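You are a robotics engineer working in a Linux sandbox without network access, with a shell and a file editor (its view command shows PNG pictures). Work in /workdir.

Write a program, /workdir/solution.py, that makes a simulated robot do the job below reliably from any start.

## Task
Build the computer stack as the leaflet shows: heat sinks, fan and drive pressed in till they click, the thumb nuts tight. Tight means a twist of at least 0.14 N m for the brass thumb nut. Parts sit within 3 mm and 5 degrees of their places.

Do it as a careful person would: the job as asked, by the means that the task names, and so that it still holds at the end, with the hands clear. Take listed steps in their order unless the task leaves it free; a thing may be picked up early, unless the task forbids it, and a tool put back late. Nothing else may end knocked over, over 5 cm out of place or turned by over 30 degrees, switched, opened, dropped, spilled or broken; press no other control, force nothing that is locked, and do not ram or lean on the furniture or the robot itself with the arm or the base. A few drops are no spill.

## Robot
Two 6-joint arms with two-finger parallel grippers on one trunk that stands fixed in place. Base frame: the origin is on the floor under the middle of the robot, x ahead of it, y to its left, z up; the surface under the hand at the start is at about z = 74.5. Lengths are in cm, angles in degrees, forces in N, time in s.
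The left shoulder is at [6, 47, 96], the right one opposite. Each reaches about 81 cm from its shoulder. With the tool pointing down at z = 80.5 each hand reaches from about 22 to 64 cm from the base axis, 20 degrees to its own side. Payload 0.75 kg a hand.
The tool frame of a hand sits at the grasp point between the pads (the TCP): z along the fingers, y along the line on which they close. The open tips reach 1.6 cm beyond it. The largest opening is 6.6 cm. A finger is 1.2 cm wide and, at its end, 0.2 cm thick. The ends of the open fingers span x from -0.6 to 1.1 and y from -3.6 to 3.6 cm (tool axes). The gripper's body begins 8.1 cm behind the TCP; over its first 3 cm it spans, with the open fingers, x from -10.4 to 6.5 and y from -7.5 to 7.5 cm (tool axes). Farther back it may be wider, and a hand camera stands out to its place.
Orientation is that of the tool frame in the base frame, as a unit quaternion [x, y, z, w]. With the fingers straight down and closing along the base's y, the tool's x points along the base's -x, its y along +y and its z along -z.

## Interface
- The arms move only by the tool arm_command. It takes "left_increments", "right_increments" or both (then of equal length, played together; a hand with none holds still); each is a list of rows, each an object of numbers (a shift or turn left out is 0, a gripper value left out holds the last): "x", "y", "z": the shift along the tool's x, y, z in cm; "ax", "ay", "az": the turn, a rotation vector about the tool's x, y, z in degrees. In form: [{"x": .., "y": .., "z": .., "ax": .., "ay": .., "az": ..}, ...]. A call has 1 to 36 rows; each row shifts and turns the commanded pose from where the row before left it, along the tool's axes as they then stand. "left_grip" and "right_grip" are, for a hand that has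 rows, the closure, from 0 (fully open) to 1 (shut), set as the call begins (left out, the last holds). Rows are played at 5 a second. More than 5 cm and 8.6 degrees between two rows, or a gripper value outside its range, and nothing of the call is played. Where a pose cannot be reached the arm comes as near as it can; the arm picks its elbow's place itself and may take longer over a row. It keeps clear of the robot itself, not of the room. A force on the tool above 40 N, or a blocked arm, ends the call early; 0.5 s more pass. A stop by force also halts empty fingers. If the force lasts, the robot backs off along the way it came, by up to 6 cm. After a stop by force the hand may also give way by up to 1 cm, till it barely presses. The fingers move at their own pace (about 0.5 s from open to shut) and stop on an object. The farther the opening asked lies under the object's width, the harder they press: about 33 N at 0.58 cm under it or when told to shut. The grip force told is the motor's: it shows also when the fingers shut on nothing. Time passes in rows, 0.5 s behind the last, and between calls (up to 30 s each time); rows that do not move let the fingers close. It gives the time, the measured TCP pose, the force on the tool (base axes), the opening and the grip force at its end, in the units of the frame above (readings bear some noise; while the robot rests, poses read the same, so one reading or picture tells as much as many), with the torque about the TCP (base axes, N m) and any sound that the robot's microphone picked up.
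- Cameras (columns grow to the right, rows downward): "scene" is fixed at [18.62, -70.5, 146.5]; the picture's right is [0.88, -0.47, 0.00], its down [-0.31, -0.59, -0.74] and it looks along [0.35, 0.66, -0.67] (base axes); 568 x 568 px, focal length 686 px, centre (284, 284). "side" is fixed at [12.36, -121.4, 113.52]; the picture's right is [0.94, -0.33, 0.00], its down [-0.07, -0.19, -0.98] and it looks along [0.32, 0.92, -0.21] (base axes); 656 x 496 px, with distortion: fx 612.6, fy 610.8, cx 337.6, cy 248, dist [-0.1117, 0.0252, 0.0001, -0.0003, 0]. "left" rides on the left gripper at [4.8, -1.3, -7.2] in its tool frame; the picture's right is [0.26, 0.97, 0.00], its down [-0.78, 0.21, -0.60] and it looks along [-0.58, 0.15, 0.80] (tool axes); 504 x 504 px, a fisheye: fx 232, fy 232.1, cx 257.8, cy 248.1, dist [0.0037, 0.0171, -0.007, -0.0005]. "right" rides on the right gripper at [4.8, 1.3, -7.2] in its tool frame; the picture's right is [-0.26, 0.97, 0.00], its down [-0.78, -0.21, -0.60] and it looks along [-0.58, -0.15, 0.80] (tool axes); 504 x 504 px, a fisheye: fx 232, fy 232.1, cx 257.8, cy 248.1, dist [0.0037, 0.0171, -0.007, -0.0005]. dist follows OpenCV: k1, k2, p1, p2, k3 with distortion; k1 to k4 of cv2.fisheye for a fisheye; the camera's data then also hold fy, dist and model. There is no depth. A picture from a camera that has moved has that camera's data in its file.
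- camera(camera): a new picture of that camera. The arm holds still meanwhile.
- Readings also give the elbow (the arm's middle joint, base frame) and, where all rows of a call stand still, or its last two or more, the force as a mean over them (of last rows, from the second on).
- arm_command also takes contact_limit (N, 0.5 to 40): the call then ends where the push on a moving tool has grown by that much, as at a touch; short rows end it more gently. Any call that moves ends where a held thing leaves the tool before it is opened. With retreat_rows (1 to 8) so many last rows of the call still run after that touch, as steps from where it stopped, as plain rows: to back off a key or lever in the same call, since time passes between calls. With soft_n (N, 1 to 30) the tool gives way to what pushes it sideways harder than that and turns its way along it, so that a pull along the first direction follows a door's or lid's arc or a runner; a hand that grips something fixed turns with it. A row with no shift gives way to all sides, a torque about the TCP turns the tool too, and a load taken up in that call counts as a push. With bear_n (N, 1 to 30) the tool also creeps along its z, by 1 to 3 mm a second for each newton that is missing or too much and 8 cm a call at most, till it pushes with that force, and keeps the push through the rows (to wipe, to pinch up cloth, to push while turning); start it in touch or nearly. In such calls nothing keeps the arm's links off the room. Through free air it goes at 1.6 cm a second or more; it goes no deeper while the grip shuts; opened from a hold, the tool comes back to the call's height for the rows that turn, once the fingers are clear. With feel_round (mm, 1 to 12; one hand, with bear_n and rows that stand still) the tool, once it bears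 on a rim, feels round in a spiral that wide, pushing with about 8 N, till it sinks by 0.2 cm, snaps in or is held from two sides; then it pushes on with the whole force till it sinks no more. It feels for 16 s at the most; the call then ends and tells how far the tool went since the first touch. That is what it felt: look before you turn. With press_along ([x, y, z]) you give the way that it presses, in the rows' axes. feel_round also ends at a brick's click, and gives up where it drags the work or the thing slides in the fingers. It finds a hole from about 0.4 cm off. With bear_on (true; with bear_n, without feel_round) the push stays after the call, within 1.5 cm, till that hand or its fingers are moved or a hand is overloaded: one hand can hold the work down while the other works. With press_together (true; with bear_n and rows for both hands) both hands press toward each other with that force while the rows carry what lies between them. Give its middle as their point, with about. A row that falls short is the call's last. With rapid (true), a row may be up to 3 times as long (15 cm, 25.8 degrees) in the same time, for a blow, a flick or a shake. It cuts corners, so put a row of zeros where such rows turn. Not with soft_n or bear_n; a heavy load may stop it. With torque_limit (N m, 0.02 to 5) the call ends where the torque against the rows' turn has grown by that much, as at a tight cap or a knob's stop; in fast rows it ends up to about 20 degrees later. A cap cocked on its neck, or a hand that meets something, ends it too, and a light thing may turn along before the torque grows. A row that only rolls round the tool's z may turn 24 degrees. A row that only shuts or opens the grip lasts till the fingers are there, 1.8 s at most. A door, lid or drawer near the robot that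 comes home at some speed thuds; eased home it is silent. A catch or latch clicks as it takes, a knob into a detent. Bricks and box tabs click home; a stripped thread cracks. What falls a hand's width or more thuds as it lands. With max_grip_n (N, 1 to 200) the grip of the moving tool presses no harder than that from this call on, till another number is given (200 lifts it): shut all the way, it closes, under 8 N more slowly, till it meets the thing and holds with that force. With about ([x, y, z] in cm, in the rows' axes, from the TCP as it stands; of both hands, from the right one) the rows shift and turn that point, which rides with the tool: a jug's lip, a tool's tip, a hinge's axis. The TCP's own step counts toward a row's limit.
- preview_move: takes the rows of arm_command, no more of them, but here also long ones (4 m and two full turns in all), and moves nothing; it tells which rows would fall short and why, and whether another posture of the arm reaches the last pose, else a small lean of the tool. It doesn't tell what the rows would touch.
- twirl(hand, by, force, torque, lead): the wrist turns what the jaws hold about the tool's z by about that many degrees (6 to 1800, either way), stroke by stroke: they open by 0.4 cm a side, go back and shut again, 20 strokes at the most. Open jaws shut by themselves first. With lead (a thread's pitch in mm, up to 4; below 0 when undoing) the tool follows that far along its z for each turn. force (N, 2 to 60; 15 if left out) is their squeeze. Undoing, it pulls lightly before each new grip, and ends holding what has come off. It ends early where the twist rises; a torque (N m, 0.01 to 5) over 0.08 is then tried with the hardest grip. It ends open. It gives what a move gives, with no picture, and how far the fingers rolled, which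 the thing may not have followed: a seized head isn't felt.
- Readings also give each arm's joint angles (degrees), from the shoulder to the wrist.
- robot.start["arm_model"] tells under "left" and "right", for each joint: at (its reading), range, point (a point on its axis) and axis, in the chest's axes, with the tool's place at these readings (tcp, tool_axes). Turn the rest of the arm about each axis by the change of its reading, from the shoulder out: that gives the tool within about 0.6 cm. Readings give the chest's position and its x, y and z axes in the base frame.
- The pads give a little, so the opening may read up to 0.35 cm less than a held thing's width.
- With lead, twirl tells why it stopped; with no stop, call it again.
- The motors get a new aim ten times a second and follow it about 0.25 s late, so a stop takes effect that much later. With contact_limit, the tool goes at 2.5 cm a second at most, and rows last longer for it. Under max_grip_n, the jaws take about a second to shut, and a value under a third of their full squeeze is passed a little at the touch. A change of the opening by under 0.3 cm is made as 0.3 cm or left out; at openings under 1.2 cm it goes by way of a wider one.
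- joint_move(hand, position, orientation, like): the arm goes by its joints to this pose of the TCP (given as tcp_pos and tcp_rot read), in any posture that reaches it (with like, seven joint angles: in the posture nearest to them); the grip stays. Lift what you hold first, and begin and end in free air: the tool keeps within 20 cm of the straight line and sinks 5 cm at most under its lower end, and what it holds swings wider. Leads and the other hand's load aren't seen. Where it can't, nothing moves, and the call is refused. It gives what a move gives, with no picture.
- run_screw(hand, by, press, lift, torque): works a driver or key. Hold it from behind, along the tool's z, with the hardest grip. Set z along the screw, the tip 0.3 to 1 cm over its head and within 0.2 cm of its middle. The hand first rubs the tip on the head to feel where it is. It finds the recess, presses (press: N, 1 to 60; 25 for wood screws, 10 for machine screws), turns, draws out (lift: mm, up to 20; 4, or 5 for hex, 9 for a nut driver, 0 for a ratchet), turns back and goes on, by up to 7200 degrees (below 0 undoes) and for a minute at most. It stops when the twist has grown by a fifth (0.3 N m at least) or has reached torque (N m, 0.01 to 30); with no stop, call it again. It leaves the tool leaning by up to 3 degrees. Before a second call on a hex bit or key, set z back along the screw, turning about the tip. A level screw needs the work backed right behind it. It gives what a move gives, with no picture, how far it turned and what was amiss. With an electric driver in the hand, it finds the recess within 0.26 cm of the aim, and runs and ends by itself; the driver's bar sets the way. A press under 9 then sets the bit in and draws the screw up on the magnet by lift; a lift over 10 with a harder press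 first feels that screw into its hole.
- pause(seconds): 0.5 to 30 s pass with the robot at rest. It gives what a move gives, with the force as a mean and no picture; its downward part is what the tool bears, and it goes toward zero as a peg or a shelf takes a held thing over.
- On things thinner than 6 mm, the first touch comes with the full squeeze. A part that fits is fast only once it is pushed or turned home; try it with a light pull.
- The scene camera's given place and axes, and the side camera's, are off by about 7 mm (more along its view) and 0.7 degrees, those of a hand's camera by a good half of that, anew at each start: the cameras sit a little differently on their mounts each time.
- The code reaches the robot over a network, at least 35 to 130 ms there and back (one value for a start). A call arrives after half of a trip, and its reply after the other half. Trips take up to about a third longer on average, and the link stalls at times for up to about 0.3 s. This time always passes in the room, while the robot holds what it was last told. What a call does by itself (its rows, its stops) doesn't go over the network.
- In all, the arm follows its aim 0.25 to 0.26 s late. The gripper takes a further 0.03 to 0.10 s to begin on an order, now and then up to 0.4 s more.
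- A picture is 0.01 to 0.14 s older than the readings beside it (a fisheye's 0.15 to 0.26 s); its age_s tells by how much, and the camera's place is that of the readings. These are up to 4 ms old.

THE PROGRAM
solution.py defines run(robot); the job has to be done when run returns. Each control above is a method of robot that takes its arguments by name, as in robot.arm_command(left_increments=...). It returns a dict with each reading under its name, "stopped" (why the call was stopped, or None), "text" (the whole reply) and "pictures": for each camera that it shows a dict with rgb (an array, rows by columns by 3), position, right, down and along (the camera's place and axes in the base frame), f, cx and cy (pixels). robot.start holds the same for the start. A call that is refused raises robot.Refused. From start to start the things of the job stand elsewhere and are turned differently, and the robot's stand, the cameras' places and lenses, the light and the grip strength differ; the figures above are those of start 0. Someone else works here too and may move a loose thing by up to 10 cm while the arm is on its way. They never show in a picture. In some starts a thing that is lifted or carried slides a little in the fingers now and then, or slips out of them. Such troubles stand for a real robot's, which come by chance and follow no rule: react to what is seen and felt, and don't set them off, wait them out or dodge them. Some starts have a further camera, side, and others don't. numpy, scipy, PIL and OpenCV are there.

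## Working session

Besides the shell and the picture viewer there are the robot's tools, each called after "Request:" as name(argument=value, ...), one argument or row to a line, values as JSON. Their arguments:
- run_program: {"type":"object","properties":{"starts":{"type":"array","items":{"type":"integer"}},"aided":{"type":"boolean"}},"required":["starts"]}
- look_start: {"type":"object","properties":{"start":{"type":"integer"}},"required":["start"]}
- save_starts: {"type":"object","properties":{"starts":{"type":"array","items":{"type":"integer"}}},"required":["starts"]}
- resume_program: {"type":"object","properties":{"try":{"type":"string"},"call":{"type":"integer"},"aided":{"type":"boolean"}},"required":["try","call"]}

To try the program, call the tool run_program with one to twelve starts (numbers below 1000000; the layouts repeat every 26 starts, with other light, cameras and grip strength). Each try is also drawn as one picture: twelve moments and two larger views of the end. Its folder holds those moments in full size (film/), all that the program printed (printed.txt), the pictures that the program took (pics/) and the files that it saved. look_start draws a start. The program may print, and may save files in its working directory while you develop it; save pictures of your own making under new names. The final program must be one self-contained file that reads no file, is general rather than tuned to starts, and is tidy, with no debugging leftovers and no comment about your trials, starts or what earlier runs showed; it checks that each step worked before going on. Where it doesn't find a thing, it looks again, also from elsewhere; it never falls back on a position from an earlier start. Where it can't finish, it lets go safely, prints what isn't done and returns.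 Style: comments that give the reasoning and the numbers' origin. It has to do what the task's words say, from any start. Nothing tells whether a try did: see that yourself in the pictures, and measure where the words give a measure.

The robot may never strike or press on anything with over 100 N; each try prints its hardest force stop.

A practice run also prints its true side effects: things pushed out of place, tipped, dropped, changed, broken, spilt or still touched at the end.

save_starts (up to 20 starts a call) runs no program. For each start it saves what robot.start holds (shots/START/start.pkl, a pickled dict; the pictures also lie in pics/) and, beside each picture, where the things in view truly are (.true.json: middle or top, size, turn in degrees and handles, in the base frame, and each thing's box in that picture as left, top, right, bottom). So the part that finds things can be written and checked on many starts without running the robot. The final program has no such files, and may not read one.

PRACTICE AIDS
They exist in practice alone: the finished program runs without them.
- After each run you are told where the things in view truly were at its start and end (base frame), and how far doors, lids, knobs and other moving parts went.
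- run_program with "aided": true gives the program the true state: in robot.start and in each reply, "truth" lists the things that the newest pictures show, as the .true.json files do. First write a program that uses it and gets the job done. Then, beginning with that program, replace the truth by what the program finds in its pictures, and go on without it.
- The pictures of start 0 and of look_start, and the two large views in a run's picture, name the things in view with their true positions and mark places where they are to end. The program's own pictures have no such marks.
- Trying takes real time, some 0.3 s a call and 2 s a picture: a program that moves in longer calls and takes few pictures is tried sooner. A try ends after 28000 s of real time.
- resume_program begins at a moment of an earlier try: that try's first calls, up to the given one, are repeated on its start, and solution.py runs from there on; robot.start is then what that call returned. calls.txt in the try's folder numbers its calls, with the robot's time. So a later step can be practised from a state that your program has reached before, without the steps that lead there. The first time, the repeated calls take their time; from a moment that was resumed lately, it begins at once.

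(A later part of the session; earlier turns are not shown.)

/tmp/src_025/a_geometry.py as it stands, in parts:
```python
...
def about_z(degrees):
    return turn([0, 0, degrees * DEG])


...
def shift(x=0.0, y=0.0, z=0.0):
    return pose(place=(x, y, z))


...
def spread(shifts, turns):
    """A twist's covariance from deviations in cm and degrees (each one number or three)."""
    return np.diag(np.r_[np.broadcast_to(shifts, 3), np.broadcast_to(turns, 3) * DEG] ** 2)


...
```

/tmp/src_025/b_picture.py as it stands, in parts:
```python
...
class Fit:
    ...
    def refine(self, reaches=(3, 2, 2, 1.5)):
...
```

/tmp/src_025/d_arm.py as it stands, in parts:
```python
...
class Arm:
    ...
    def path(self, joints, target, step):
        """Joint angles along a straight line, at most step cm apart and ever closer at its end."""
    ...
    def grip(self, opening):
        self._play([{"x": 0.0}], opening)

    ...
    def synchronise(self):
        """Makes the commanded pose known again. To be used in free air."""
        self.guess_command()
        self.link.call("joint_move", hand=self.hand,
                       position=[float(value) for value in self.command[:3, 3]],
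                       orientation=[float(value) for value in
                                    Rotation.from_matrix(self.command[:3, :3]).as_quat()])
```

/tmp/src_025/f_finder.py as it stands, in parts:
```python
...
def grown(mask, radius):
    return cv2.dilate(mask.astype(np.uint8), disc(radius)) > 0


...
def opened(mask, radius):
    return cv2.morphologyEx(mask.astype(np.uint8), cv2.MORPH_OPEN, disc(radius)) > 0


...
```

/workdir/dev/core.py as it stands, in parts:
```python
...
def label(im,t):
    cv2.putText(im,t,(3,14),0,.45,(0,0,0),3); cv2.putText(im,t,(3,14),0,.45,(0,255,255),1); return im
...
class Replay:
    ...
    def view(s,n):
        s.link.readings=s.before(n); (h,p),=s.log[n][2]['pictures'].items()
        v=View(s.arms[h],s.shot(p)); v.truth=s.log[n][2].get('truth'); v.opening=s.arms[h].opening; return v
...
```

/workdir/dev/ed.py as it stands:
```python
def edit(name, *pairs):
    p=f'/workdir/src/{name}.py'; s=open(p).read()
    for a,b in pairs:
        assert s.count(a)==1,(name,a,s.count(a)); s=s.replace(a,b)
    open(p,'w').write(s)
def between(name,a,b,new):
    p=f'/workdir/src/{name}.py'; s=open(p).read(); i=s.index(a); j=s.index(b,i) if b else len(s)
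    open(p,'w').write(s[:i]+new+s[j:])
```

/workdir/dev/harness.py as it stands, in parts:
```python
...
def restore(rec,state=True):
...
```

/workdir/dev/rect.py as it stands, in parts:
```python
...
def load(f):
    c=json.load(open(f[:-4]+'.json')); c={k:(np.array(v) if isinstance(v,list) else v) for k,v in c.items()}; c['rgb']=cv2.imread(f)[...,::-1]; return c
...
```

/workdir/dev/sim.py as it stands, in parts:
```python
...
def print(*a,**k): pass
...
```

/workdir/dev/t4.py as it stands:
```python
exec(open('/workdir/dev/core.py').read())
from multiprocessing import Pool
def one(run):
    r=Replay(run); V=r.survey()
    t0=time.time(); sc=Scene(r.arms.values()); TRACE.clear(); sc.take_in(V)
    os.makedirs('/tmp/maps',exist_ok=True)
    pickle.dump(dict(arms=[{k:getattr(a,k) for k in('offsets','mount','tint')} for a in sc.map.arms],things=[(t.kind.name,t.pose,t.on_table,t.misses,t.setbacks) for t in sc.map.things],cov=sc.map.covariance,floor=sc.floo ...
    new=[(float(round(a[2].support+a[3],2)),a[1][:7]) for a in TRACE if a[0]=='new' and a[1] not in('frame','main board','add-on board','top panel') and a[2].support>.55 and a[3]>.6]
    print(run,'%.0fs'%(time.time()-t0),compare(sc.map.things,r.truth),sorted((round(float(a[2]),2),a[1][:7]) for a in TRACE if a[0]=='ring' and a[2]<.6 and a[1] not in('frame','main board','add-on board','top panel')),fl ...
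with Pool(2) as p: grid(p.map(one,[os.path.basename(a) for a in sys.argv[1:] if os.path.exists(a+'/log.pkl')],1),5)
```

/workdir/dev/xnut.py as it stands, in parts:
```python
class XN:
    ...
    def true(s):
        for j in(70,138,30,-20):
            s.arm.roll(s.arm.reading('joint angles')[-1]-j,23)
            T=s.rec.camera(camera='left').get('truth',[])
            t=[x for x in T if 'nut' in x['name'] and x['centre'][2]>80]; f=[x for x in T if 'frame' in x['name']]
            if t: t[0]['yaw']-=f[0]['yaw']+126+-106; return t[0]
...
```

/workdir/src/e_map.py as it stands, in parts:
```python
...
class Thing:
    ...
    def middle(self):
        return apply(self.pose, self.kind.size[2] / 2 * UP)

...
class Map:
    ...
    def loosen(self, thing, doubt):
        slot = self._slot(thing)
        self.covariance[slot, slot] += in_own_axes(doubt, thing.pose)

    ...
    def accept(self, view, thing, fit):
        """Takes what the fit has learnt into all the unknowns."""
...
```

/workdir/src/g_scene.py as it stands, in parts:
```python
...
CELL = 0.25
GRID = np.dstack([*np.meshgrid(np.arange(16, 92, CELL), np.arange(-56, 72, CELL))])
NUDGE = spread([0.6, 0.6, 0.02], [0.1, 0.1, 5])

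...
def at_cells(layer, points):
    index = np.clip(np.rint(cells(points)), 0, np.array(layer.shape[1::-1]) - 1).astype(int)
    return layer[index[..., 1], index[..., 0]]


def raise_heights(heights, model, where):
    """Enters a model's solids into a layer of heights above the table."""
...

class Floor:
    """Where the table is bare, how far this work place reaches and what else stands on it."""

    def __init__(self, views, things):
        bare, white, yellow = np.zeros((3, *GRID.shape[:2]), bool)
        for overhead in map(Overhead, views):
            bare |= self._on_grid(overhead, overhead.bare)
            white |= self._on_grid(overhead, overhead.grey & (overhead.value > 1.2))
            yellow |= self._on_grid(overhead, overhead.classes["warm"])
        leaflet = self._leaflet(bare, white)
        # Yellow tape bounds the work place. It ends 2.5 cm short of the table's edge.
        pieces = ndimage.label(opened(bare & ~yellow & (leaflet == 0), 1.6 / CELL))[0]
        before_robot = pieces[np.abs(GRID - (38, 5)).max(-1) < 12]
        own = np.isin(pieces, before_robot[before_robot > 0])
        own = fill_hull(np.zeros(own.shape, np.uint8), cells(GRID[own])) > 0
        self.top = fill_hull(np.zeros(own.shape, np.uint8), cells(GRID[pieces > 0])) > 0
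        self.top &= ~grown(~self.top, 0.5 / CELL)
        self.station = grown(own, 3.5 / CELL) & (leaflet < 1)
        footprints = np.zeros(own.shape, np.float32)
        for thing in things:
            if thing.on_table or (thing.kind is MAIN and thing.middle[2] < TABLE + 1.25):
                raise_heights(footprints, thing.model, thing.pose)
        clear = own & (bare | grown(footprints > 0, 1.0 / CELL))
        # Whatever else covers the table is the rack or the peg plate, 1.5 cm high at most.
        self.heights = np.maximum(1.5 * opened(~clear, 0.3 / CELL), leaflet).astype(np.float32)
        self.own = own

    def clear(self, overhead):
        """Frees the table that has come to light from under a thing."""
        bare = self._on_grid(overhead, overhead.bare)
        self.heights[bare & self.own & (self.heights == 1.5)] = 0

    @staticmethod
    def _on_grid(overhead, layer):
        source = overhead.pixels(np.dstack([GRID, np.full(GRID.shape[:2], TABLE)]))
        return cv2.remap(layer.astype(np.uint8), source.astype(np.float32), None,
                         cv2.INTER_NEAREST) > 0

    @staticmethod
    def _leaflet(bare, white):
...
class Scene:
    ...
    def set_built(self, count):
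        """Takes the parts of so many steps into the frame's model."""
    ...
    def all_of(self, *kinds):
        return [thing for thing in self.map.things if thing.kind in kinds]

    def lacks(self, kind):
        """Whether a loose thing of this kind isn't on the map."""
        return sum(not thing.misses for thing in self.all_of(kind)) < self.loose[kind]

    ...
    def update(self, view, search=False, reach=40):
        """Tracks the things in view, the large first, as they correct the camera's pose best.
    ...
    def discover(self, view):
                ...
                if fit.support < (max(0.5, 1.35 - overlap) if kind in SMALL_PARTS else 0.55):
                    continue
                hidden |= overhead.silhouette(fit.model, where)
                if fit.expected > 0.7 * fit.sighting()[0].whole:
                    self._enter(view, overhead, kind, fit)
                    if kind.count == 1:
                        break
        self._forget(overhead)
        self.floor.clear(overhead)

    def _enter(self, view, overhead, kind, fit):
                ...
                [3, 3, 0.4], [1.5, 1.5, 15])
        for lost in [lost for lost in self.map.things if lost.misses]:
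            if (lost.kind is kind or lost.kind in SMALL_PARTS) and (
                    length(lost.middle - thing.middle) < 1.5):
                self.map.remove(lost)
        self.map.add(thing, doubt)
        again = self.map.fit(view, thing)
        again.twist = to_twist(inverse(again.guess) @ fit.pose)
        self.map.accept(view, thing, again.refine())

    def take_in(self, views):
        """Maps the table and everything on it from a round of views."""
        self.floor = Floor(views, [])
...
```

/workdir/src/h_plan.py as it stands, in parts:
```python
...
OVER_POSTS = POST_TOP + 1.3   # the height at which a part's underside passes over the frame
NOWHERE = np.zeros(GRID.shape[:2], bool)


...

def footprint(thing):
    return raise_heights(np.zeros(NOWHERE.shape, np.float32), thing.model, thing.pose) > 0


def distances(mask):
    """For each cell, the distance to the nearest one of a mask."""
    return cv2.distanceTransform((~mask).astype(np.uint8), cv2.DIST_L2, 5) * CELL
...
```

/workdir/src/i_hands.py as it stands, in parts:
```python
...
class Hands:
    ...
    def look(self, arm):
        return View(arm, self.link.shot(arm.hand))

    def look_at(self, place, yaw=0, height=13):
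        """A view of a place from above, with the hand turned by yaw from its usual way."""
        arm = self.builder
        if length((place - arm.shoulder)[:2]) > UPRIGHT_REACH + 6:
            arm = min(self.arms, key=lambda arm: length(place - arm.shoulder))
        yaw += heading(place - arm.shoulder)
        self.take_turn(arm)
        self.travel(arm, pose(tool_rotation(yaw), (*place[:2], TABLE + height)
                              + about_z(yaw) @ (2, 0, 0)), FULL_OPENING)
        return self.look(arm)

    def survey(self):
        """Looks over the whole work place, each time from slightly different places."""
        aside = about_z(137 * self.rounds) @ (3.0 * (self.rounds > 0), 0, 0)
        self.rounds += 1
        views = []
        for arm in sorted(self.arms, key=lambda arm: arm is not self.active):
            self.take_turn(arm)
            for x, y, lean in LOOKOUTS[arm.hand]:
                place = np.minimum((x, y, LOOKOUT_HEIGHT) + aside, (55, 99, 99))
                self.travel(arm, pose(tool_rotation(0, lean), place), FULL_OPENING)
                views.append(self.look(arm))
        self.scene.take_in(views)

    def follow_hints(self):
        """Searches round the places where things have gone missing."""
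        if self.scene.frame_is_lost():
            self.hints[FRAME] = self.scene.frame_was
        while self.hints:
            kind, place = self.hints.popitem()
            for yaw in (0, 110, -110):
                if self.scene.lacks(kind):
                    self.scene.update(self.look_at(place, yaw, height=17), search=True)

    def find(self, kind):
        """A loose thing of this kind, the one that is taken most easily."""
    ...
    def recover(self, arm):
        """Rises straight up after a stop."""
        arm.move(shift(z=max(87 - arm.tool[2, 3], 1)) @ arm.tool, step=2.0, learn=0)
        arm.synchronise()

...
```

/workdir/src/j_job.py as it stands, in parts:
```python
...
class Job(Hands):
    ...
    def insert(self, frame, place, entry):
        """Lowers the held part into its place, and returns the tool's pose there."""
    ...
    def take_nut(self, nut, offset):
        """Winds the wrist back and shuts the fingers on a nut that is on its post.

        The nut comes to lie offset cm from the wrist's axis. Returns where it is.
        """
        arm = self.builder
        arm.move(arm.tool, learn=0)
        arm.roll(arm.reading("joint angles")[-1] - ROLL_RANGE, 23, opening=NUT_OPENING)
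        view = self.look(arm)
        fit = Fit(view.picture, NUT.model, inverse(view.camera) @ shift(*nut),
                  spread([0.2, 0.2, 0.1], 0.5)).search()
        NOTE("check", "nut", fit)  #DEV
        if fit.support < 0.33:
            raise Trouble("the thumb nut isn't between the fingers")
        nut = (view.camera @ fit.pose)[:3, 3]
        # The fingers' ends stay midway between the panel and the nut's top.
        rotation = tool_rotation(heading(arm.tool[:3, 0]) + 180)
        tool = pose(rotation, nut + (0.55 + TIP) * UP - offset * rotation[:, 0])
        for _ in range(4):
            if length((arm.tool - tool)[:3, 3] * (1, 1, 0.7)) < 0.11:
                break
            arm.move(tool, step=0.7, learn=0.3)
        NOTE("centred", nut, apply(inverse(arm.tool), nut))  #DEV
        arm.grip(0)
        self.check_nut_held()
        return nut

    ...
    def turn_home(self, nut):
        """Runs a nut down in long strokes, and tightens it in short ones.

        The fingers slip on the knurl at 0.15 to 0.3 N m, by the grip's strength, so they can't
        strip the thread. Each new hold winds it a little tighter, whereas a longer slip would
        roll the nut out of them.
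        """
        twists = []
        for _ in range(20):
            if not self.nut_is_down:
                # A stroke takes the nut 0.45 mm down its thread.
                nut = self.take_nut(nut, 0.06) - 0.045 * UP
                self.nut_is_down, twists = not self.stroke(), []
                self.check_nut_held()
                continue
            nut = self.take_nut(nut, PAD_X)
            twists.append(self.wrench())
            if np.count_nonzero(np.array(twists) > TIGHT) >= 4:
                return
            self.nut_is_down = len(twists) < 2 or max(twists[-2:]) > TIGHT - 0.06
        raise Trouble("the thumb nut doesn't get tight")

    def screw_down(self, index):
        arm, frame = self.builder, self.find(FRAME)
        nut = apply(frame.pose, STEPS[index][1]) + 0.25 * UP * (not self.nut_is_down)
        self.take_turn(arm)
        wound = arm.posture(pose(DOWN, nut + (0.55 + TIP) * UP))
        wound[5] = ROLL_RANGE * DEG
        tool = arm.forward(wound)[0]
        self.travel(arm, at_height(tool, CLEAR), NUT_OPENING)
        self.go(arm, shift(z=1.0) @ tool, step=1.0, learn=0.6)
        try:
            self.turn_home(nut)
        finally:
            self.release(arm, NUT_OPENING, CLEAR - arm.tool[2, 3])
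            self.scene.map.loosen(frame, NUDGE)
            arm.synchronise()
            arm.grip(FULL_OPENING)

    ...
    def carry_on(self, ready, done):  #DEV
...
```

View /workdir/v/a.png

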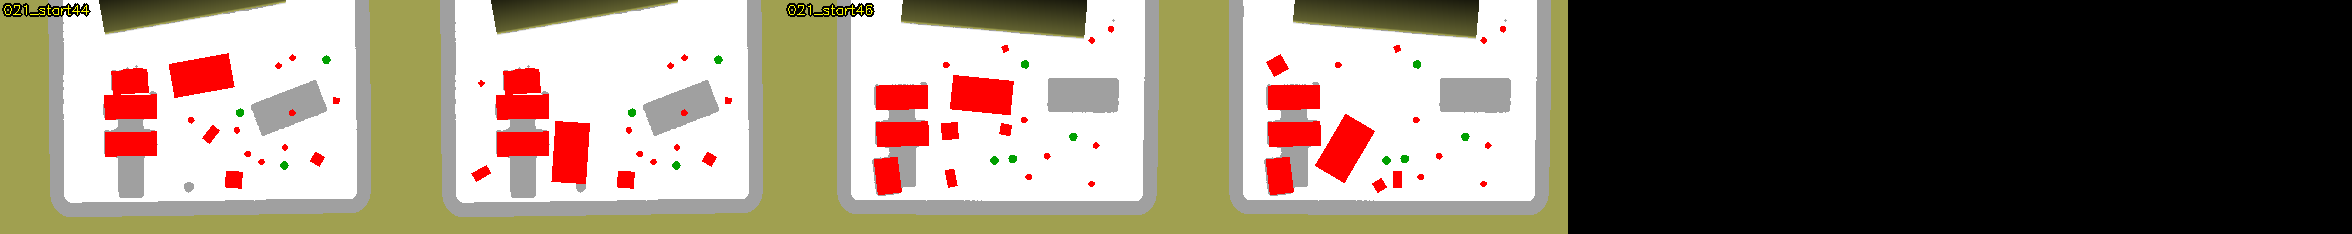

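```bash
cd /workdir && cat dev/tr.py; python - <<'EOF'
import json,glob
for f in sorted(glob.glob('shots/18/pics/*true.json'))[:1]:
    for t in json.load(open(f)): print(t['name'],t.get('centre') or t)
EOF
grep -E "new thumb" runs/021_start44/notes.txt | head -30 | cut -c1-150
```

```text
# tr.py run x y: traces what the survey did near a place
exec(open('/workdir/dev/core.py').read())
ims=[]
def NOTE(tag,*a):
    if tag in('track','new','nudged'):
        w=cur.camera@a[1].pose
        if length(w[:2,3]-P)<3.5:
            print('  ',k,tag,a[0],'sup %.2f exp %.0f'%(a[1].support,a[1].expected),w[:3,3],'tilt %.0f'%angle_between(w[:3,2],UP),[round(float(x),2) for x in a[2:4] if np.ndim(x)==0]); ims.append(label(draw([a[1]],150),f'{k} {tag} {a[0][:5]}'))
old=Scene.update; rm=Map.remove
def upd(s,view,**kw):
    global cur,k; cur=view; k+=1; old(s,view,**kw)
def remove(s,t):
    if length(t.middle[:2]-P)<3.5: print('  ',k,'removed',t.kind.name,t.middle,t.misses)
    rm(s,t)
Scene.update=upd; Map.remove=remove
for a in sys.argv[1:]:
    run,x,y=a.split(','); P=np.array([float(x),float(y)]); k=-1; print(a)
    r=Replay(run); sc=Scene(r.arms.values()); sc.take_in(r.survey())
grid(ims,10)
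32 t49 new thumb nut sup 0.78 exp 19 sur 2 0.00 44.52 [ 50.07 -24.63  74.56]
32 t49 new thumb nut sup 0.72 exp 40 sur 0 0.94 37.96 [ 35.5  -22.78  74.45]
32 t49 new thumb nut sup 0.40 exp 22 sur 2 0.00 47.65 [68.85 35.85 74.69]
32 t49 new thumb nut sup 0.87 exp 40 sur 0 0.94 38.12 [46.42 -8.4  74.39]
32 t49 new thumb nut sup 0.77 exp 40 sur 0 0.71 37.39 [ 59.03 -30.47  74.38]Traceback (most recent call last):
  File "<stdin>", line 3, in <module>
TypeError: string indices must be integers, not 'str'
```

```bash
cd /workdir && python - <<'EOF'
import json,glob
seen={}
for f in sorted(glob.glob('shots/18/pics/*true.json')):
    d=json.load(open(f)); T=d if isinstance(d,list) else [v for v in d.values() if isinstance(v,list)][0]
    for t in T: seen[t['name']]=t.get('centre')
print(seen)
EOF
python dev/tr.py 021_start44,28.5,12; cat dev/ov.py | head -20
```

```text
{'stack frame': [56.0, 0.8, 78.2], 'main board': [54.8, 18.6, 76.0], 'add-on board': [39.2, 18.6, 76.2], 'vented top panel': [48.4, 18.5, 75.8], 'long spacer': [44.8, 3.4, 76.0], 'short spacer': [46.4, -21.6, 76.2], 'large heat sink': [34.7, -27.7, 75.3], 'small heat sink': [49.2, -32.6, 75.2], 'small fan': [29.9, -6.9, 75.1], 'finned drive': [41.2, -1.5, 75.1]}
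021_start44,28.5,12
# ov.py run k...: overhead classes of survey views
exec(open('/workdir/dev/core.py').read())
ims=[]
for a in sys.argv[1:]:
    run,ks=a.split(':'); r=Replay(run); ns=r.high[-11:]
    for h in('left','right'): Overhead(r.view([n for n in ns if h in r.log[n][2]['pictures']][0]))
    for k in ks.split(','):
        v=r.view(ns[int(k)]); o=Overhead(v)
        im=np.zeros(o.free.shape+(3,),np.uint8); im[o.free]=90; im[o.bare]=200
        for n,c in dict(dark=(0,0,0),warm=(0,160,255),red=(0,0,255),blue=(255,100,0),purple=(200,0,200),striped=(0,255,0)).items(): im[o.classes[n]]=c
        ims+=[label(np.ascontiguousarray(v.picture.rgb[...,::-1]).astype(np.uint8),f'{run} {k} tint {v.arm.tint.round()}'),cv2.resize(im.transpose(1,0,2)[::-1,::-1],(504,504))]
grid(ims,4)Traceback (most recent call last):
  File "/workdir/dev/tr.py", line 19, in <module>
    grid(ims,10)
    ~~~~^^^^^^^^
  File "<string>", line 59, in grid
ValueError: max() iterable argument is empty
```

```bash
cd /workdir && python dev/ov.py 021_start44:0,5
```

```text
(no output)
```

View /workdir/v/a.png

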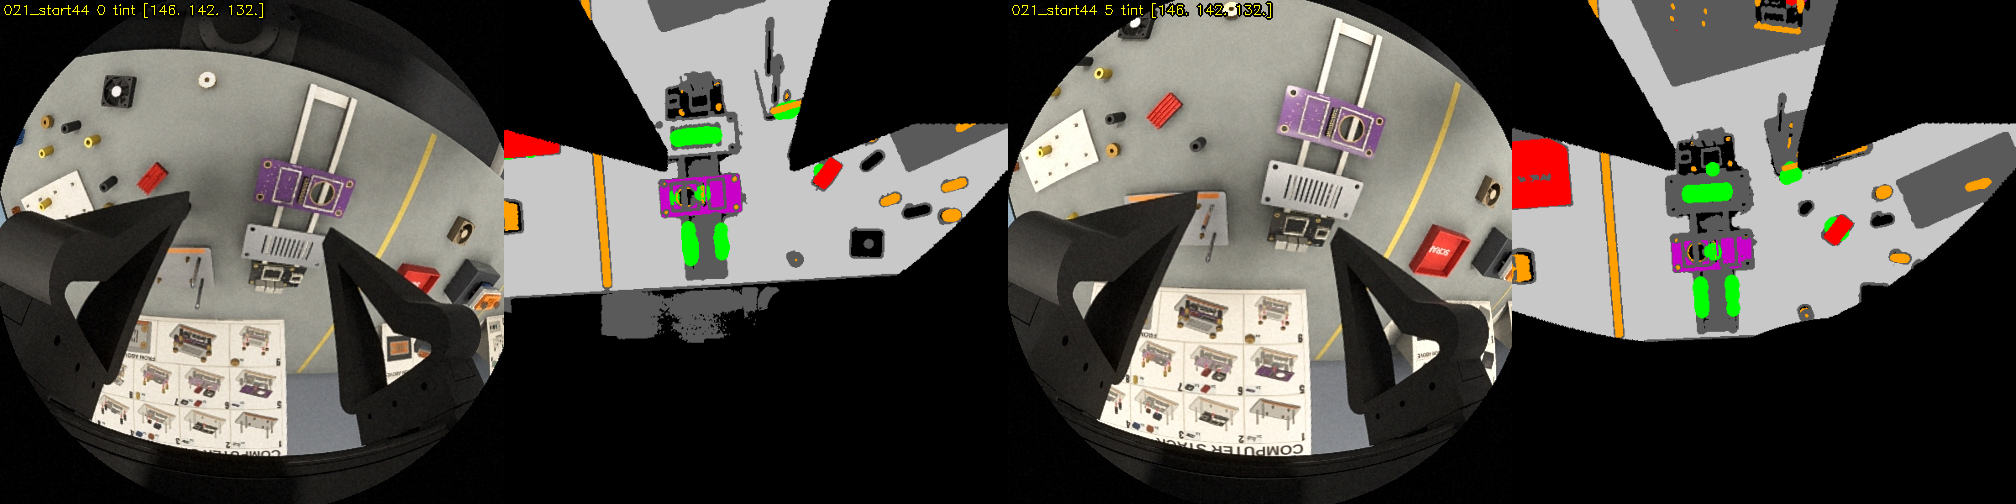

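```bash
cd /workdir && cat > /tmp/e2.py <<'EOF'
import sys; sys.path.insert(0,'/workdir/dev')
from ed import *
edit('h_plan',('''def footprint(thing):
    return raise_heights(np.zeros(NOWHERE.shape, np.float32), thing.model, thing.pose) > 0


''',''),('''NOWHERE = np.zeros(GRID.shape[:2], bool)
''',''))
edit('g_scene',
('''NUDGE = spread(''','''NOWHERE = np.zeros(GRID.shape[:2], bool)
NUDGE = spread('''),
('''class Floor:
''','''def footprint(thing):
    return raise_heights(np.zeros(NOWHERE.shape, np.float32), thing.model, thing.pose) > 0


class Floor:
'''),
('''        footprints = np.zeros(own.shape, np.float32)
        for thing in things:
            if thing.on_table or (thing.kind is MAIN and thing.middle[2] < TABLE + 1.25):
                raise_heights(footprints, thing.model, thing.pose)
        clear = own & (bare | grown(footprints > 0, 1.0 / CELL))
        # Whatever else covers the table is the rack or the peg plate, 1.5 cm high at most.
        self.heights = np.maximum(1.5 * opened(~clear, 0.3 / CELL), leaflet).astype(np.float32)
        self.own = own

    def clear(self, overhead):
        """Frees the table that has come to light from under a thing."""
        bare = self._on_grid(overhead, overhead.bare)
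        self.heights[bare & self.own & (self.heights == 1.5)] = 0

    @staticmethod
    def _on_grid(overhead, layer):
''','''        for thing in things:
            if thing.on_table or (thing.kind is MAIN and thing.middle[2] < TABLE + 1.25):
                bare |= grown(footprint(thing), 1.0 / CELL)
        # Whatever else covers the table is the rack or the peg plate, 1.5 cm high at most.
        covered = opened(~(own & bare), 0.3 / CELL)
        self.own, self.heights = own, np.maximum(1.5 * covered, leaflet).astype(np.float32)

    def clear(self, area):
        """Frees an area that has turned out to hold nothing but things of the map."""
        self.heights[area & self.own & (self.heights == 1.5)] = 0

    def patches(self):
        """The middles of covered areas that have the size of a small part."""
        labels, count = ndimage.label(self.heights > 0)
        areas = [GRID[labels == label] for label in range(1, count + 1)]
        return [np.r_[area.mean(0), TABLE] for area in areas if 1 < len(area) * CELL ** 2 < 30]

    @staticmethod
    def on_grid(overhead, layer):
'''),
('''        self.floor.clear(overhead)
''','''        self.floor.clear(Floor.on_grid(overhead, overhead.bare))
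'''),
('''        self.map.accept(view, thing, again.refine())
''','''        self.map.accept(view, thing, again.refine())
        if on_table:
            self.floor.clear(grown(footprint(thing), 1.0 / CELL))
'''))
p='/workdir/src/g_scene.py'; s=open(p).read().replace('self._on_grid','self.on_grid'); open(p,'w').write(s)
edit('i_hands',
('''    def look_at(self, place, yaw=0, height=13):
''','''    def look_at(self, place, yaw=0, height=13, beyond=2):
'''),
('''about_z(yaw) @ (2, 0, 0)), FULL_OPENING)
        return self.look(arm)
''','''about_z(yaw) @ (beyond, 0, 0)), FULL_OPENING)
        return self.look(arm)

    def search(self, place, wanted):
        """Looks round a place from up to three sides, for as long as something is wanted.

        The views slant by 22 degrees, because straight below the camera brass glares white.
        """
        for yaw in (0, 110, -110):
            if wanted():
                self.scene.update(self.look_at(place, yaw, height=17, beyond=-5), search=True)
'''),
('''        self.scene.take_in(views)
''','''        scene.take_in(views)
        for patch in scene.floor.patches():
            self.search(patch, lambda: at_cells(scene.floor.heights, patch) > 0
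                        and any(map(scene.lacks, SMALL_PARTS)))
'''),
('''        self.rounds += 1
        views = []
''','''        self.rounds += 1
        scene, views = self.scene, []
'''),
('''            for yaw in (0, 110, -110):
                if self.scene.lacks(kind):
                    self.scene.update(self.look_at(place, yaw, height=17), search=True)
''','''            self.search(place, lambda: self.scene.lacks(kind))
'''))
EOF
python /tmp/e2.py && cat > solution.py <<'EOF'
RESUME=('021_start45',607)
def experiment(rec):
    job=restore(rec); arm=job.builder
    rec.arm_command(left_increments=[{'z':-1.5},{'z':-1.},{'x':0.}]); job.link.readings=rec.arm_command(left_increments=[{'x':0.}])
    arm.synchronise(); job.recover(arm); arm.grip(6.6)
    old=[t for t in job.scene.all_of(NUT)]; print([t.middle for t in old])
    job.scene.set_built(16); job.scene.map.loosen(job.find(FRAME),NUDGE)
    job.carry_on(True,15)
exec(open('/workdir/dev/harness.py').read())
EOF
python dev/t4.py runs/021_start44 runs/021_start46 runs/021_start38 | cut -c1-250; grep "grasp" runs/021_start45/notes.txt | tail -3
```

```text
021_start46 18s nuts 4 maxerr [0.71 0.5  0.19]  []
021_start44 25s nuts 3 maxerr [0.81 0.79 0.24]  []
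021_start38 18s nuts 4 maxerr [0.39 0.62 0.11]  []
1399 t2530 grasp left thumb nut [29.48 -3.58 75.1 ] 0.01 0.01
1409 t2550 grasp left thumb nut [34.29  3.52 75.07] 0.05 0.01
1419 t2565 grasp left thumb nut [28.03  2.45 75.1 ] 0.00 0.01
```

Request:
resume_program(
  try="021_start45",
  call=607,
  aided=true,
)

```text
start 45: the program ran to its end; ended at 1848 s after 542 calls; force stops 0; side effects: none; picture: runs/026_start45/film.png
truly, at the start (base frame, cm): stack frame middle [41.2, 17.3, 78.2], turned -127.0 degrees; main board middle [47.8, 30.4, 76.4], turned -2.0 degrees; add-on board middle [40.0, 43.5, 76.2], turned -85.0 degrees; vented top panel middle [49.2, 44.4, 75.8], turned -85.0 degrees; long spacer middle [48.9, -3.6, 76.6], turned 79.0 degrees; short spacer middle [54.7, -7.2, 75.2], turned -81.0 degrees; long spacer middle [38.9, -5.0, 76.0], turned -164.0 degrees; short spacer middle [32.7, -13.4, 75.6], turned -136.0 degrees; long spacer middle [56.9, -11.9, 76.0], turned -126.0 degrees; short spacer middle [56.0, 16.3, 75.6], turned -80.0 degrees; long spacer middle [37.2, -0.1, 76.0], turned 83.0 degrees; short spacer middle [55.0, 21.8, 75.6], turned 91.0 degrees; large heat sink middle [33.1, 29.1, 75.3], turned 30.0 degrees; small heat sink middle [28.9, -13.8, 75.2], turned -48.0 degrees; small fan middle [55.5, 29.5, 75.1], turned 44.0 degrees; finned drive middle [45.5, 31.6, 75.1], turned -79.0 degrees
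truly, at the end (base frame, cm): stack frame middle [39.9, 17.1, 78.2], turned -161.0 degrees; main board middle [39.9, 17.1, 77.1], turned -161.0 degrees; add-on board middle [40.0, 17.1, 79.1], turned -161.0 degrees; vented top panel middle [39.9, 17.1, 81.1], turned -161.0 degrees; long spacer middle [45.9, 16.8, 77.1], turned 142.0 degrees; short spacer middle [35.4, 13.2, 79.8], turned 81.0 degrees; long spacer middle [33.9, 17.4, 77.1], turned 63.0 degrees; short spacer middle [45.9, 16.8, 79.8], turned -87.0 degrees; long spacer middle [35.3, 13.3, 77.1], turned 135.0 degrees; short spacer middle [33.9, 17.4, 79.8], turned 3.0 degrees; long spacer middle [44.5, 21.0, 77.1], turned 14.0 degrees; short spacer middle [44.5, 21.0, 79.8], turned -125.0 degrees; large heat sink middle [41.2, 16.4, 77.3], turned 19.0 degrees; small heat sink middle [36.9, 15.8, 77.2], turned 19.0 degrees; small fan middle [42.1, 17.9, 79.4], turned -161.0 degrees; finned drive middle [37.4, 16.2, 79.4], turned -161.0 degrees
[array([ 40.4 , -14.26,  75.08]), array([32.85, -8.38, 75.11]), array([34.36,  3.52, 75.09]), array([51.86, 18.21, 75.09])]
thumb nut: the thumb nut slipped out of the fingers
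calls 1150 sim 1848 real 754 cpu 46 mem 230
```

```bash
cd /workdir && grep -E "gap (roll|wrench)|trouble|step|centred" runs/026_start45/notes.txt | cut -c1-130
```

```text
613 t1038 step 15
620 t1046 centred [42.34 23.63 81.42] [0.04 0.02 2.24]
622 t1050 gap roll [41.93 23.78 83.54] 23.50 -0.23 1.74
629 t1058 centred [42.3  23.7  81.24] [0.32 0.08 2.22]
634 t1063 gap wrench [0.07 0.24 0.15 0.09] [42.3  24.19 83.42] 1.77
638 t1067 centred [42.27 23.7  81.2 ] [0.31 0.04 2.17]
643 t1072 gap wrench [0.1  0.19 0.17 0.15] [42.47 24.15 83.47] 1.77
649 t1078 centred [42.41 23.63 81.12] [ 0.37 -0.02  2.1 ]
654 t1083 gap wrench [0.12 0.25 0.25 0.06] [42.58 24.36 83.32] 1.77
660 t1090 centred [42.44 23.61 81.08] [ 0.28 -0.02  2.22]
665 t1095 gap wrench [0.14 0.25 0.24 0.14] [42.54 24.23 83.36] 1.79
671 t1100 step 16
689 t1149 gap roll [35.57 14.86 83.67] -159.80 -0.04 1.77
703 t1176 centred [35.42 14.98 81.54] [-0.02  0.07  2.23]
705 t1182 gap roll [35.62 14.81 83.92] -159.80 0.04 1.79
711 t1191 centred [35.44 14.98 81.47] [0.04 0.08 2.19]
713 t1196 gap roll [35.28 15.13 83.55] -159.70 -0.04 1.79
718 t1204 centred [35.3  15.13 81.41] [ 0.12 -0.01  2.06]
720 t1210 gap roll [35.12 15.12 83.42] -159.80 -0.02 1.77
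723 t1215 centred [35.23 15.05 81.3 ] [ 0.02 -0.02  2.13]
725 t1221 gap roll [35.12 15.05 83.39] -159.90 0.00 1.79
729 t1227 centred [35.15 15.04 81.23] [-0.01 -0.05  2.15]
731 t1234 gap roll [35.13 15.01 83.36] -159.10 0.09 1.79
735 t1240 centred [35.12 15.08 81.15] [-0.    0.    2.11]
737 t1244 gap roll [35.12 15.23 83.17] 30.90 -0.02 1.77
744 t1252 centred [34.89 15.36 81.11] [ 0.44 -0.01  2.1 ]
749 t1257 gap wrench [0.3  0.1  0.02 0.17] [34.85 15.84 83.27] 1.77
754 t1262 centred [34.73 15.72 81.12] [0.31 0.07 2.28]
759 t1267 gap wrench [0.21 0.22 0.12 0.18] [34.91 16.12 83.42] 1.77
763 t1271 centred [34.71 15.75 81.08] [0.35 0.01 2.19]
768 t1276 gap wrench [0.14 0.16 0.13 0.13] [34.86 16.37 83.25] 1.77
773 t1282 centred [34.58 15.88 81.09] [ 0.33 -0.01  2.11]
778 t1287 gap wrench [0.13 0.25 0.07 0.08] [34.6  16.22 83.38] 1.77
783 t1292 centred [34.46 16.33 81.1 ] [ 0.26 -0.    2.25]
788 t1297 gap wrench [0.06 0.15 0.18 0.13] [34.66 16.6  83.34] 1.77
792 t1301 centred [34.48 16.31 81.1 ] [ 0.36 -0.03  2.1 ]
797 t1306 gap wrench [0.16 0.19 0.09 0.11] [34.66 17.15 83.24] 1.77
803 t1311 step 17
838 t1382 gap roll [45.65 20.6  83.61] -159.40 0.02 1.77
852 t1408 centred [45.63 20.7  81.54] [ 0.09 -0.03  2.15]
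854 t1414 gap roll [45.52 20.52 83.8 ] -159.60 0.08 1.77
859 t1422 centred [45.76 20.42 81.43] [ 0.   -0.07  2.18]
861 t1427 gap roll [45.69 20.39 83.59] -159.70 -0.03 1.79
864 t1432 centred [45.79 20.42 81.4 ] [ 0.01 -0.07  2.2 ]
866 t1438 gap roll [45.77 20.43 83.55] -159.70 0.03 1.77
869 t1444 centred [45.79 20.49 81.31] [0.04 0.01 2.11]
871 t1449 gap roll [45.73 20.38 83.34] -159.40 0.04 1.79
876 t1457 centred [45.79 20.42 81.2 ] [0.08 0.02 2.17]
878 t1462 gap roll [45.67 20.68 83.26] -159.80 -0.01 1.79
883 t1470 centred [45.7  20.77 81.1 ] [-0.01  0.04  2.18]
885 t1473 gap roll [45.83 20.7  83.29] 34.20 -0.05 1.77
892 t1481 centred [45.66 20.78 81.05] [0.27 0.1  2.24]
897 t1486 gap wrench [0.17 0.1  0.1  0.21] [45.86 21.13 83.51] 1.74
901 t1491 centred [45.88 20.15 81.  ] [0.39 0.05 2.23]
906 t1496 gap wrench [0.27 0.12 0.1  0.21] [45.98 20.58 83.22] 1.77
911 t1501 centred [45.8  20.18 80.98] [0.43 0.04 2.1 ]
916 t1506 gap wrench [0.23 0.2  0.06 0.11] [45.96 20.78 83.29] 1.77
922 t1512 centred [45.84 19.62 80.91] [ 0.44 -0.05  2.12]
932 t1523 trouble the thumb nut slipped out of the fingers
942 t1536 centred [46.14 18.72 81.27] [ 0.44 -0.07  2.25]
947 t1541 gap wrench [0.16 0.19 0.17 0.08] [46.19 19.41 83.48] 1.77
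954 t1548 centred [46.22 18.77 81.29] [0.45 0.04 2.15]
959 t1553 gap wrench [0.16 0.25 0.12 0.14] [46.18 19.3  83.41] 1.77
963 t1557 centred [46.2  18.75 81.28] [0.42 0.08 2.17]
968 t1563 gap wrench [0.13 0.24 0.17 0.12] [46.18 19.17 83.58] 1.77
975 t1570 centred [46.15 18.34 81.18] [ 0.36 -0.02  2.04]
980 t1576 gap wrench [0.11 0.18 0.22 0.13] [46.25 19.03 83.27] 1.74
986 t1581 step 18
1024 t1663 gap roll [36.67 12.26 83.48] -159.50 0.06 1.77
1039 t1692 centred [36.65 12.27 81.54] [ 0.12 -0.02  2.08]
1041 t1699 gap roll [36.52 12.12 83.67] -159.10 0.05 1.79
1047 t1707 centred [36.55 12.08 81.47] [ 0.09 -0.01  2.29]
1049 t1713 gap roll [36.41 11.99 83.68] -159.70 0.02 1.77
1056 t1723 centred [36.39 12.12 81.37] [0.02 0.06 2.16]
1058 t1730 gap roll [36.16 12.25 83.45] -159.40 0.03 1.77
1065 t1739 centred [36.21 12.27 81.34] [0.09 0.08 2.18]
1067 t1744 gap roll [36.2  12.17 83.55] -159.10 0.02 1.79
1070 t1750 centred [36.25 12.13 81.2 ] [ 0.01 -0.02  2.3 ]
1072 t1756 gap roll [36.06 12.14 83.42] -159.40 -0.01 1.77
1078 t1765 centred [36.18 12.1  81.14] [ 0.03 -0.09  2.17]
1080 t1768 gap roll [36.06 12.19 83.29] 32.20 -0.12 1.79
1087 t1777 centred [35.86 12.29 81.09] [0.35 0.   2.15]
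1092 t1782 gap wrench [0.2  0.16 0.1  0.22] [35.88 12.87 83.28] 1.77
1097 t1787 centred [35.7  12.48 81.11] [0.38 0.02 2.17]
1102 t1792 gap wrench [0.18 0.19 0.12 0.16] [35.85 13.04 83.32] 1.77
1107 t1797 centred [35.56 12.54 81.09] [ 0.33 -0.08  2.2 ]
1112 t1802 gap wrench [0.18 0.24 0.05 0.2 ] [35.51 12.83 83.4 ] 1.77
1116 t1807 centred [35.38 12.75 81.1 ] [0.43 0.01 2.23]
1121 t1812 gap wrench [0.18 0.16 0.04 0.11] [35.34 13.29 83.35] 1.77
1127 t1818 centred [35.18 12.98 81.12] [0.36 0.09 2.22]
1132 t1823 gap wrench [0.13 0.17 0.11 0.12] [35.09 13.22 83.48] 1.77
1136 t1828 centred [35.   13.24 81.11] [ 0.3  -0.07  2.26]
1141 t1833 gap wrench [0.15 0.27 0.07 0.09] [35.04 13.85 83.4 ] 1.77
1147 t1838 step 19
```

```bash
cd /workdir && cat > /tmp/e3.py <<'EOF'
import sys; sys.path.insert(0,'/workdir/dev')
from ed import *
edit('j_job',
('''                  spread([0.2, 0.2, 0.1], 0.5)).search()
''','''                  spread([0.2, 0.2, 0.07], 0.5)).search()
'''),
('''        nut = (view.camera @ fit.pose)[:3, 3]
''','''        nut = np.r_[(view.camera @ fit.pose)[:2, 3], nut[2]]
'''),
('''        twists = []
        for _ in range(20):
            if not self.nut_is_down:
                # A stroke takes the nut 0.45 mm down its thread.
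                nut = self.take_nut(nut, 0.06) - 0.045 * UP
''','''        twists = []
        for strokes in range(20):
            if not self.nut_is_down:
                # Each stroke takes the nut 0.45 mm down the 3 mm of thread.
                rest = max(0.25 - 0.045 * strokes, 0) * UP
                nut = self.take_nut(nut + rest, 0.06) - rest
'''),
(''' + 0.25 * UP * (not self.nut_is_down)
''','''
'''),
('''        self.go(arm, shift(z=1.0) @ tool, step=1.0, learn=0.6)
        try:
''','''        self.go(arm, shift(z=1.2) @ tool, step=1.0, learn=0.6)
        try:
'''))
EOF
python /tmp/e3.py && cat > solution.py <<'EOF'
exec(open('/workdir/dev/harness.py').read())
EOF
```

```text
(no output)
```

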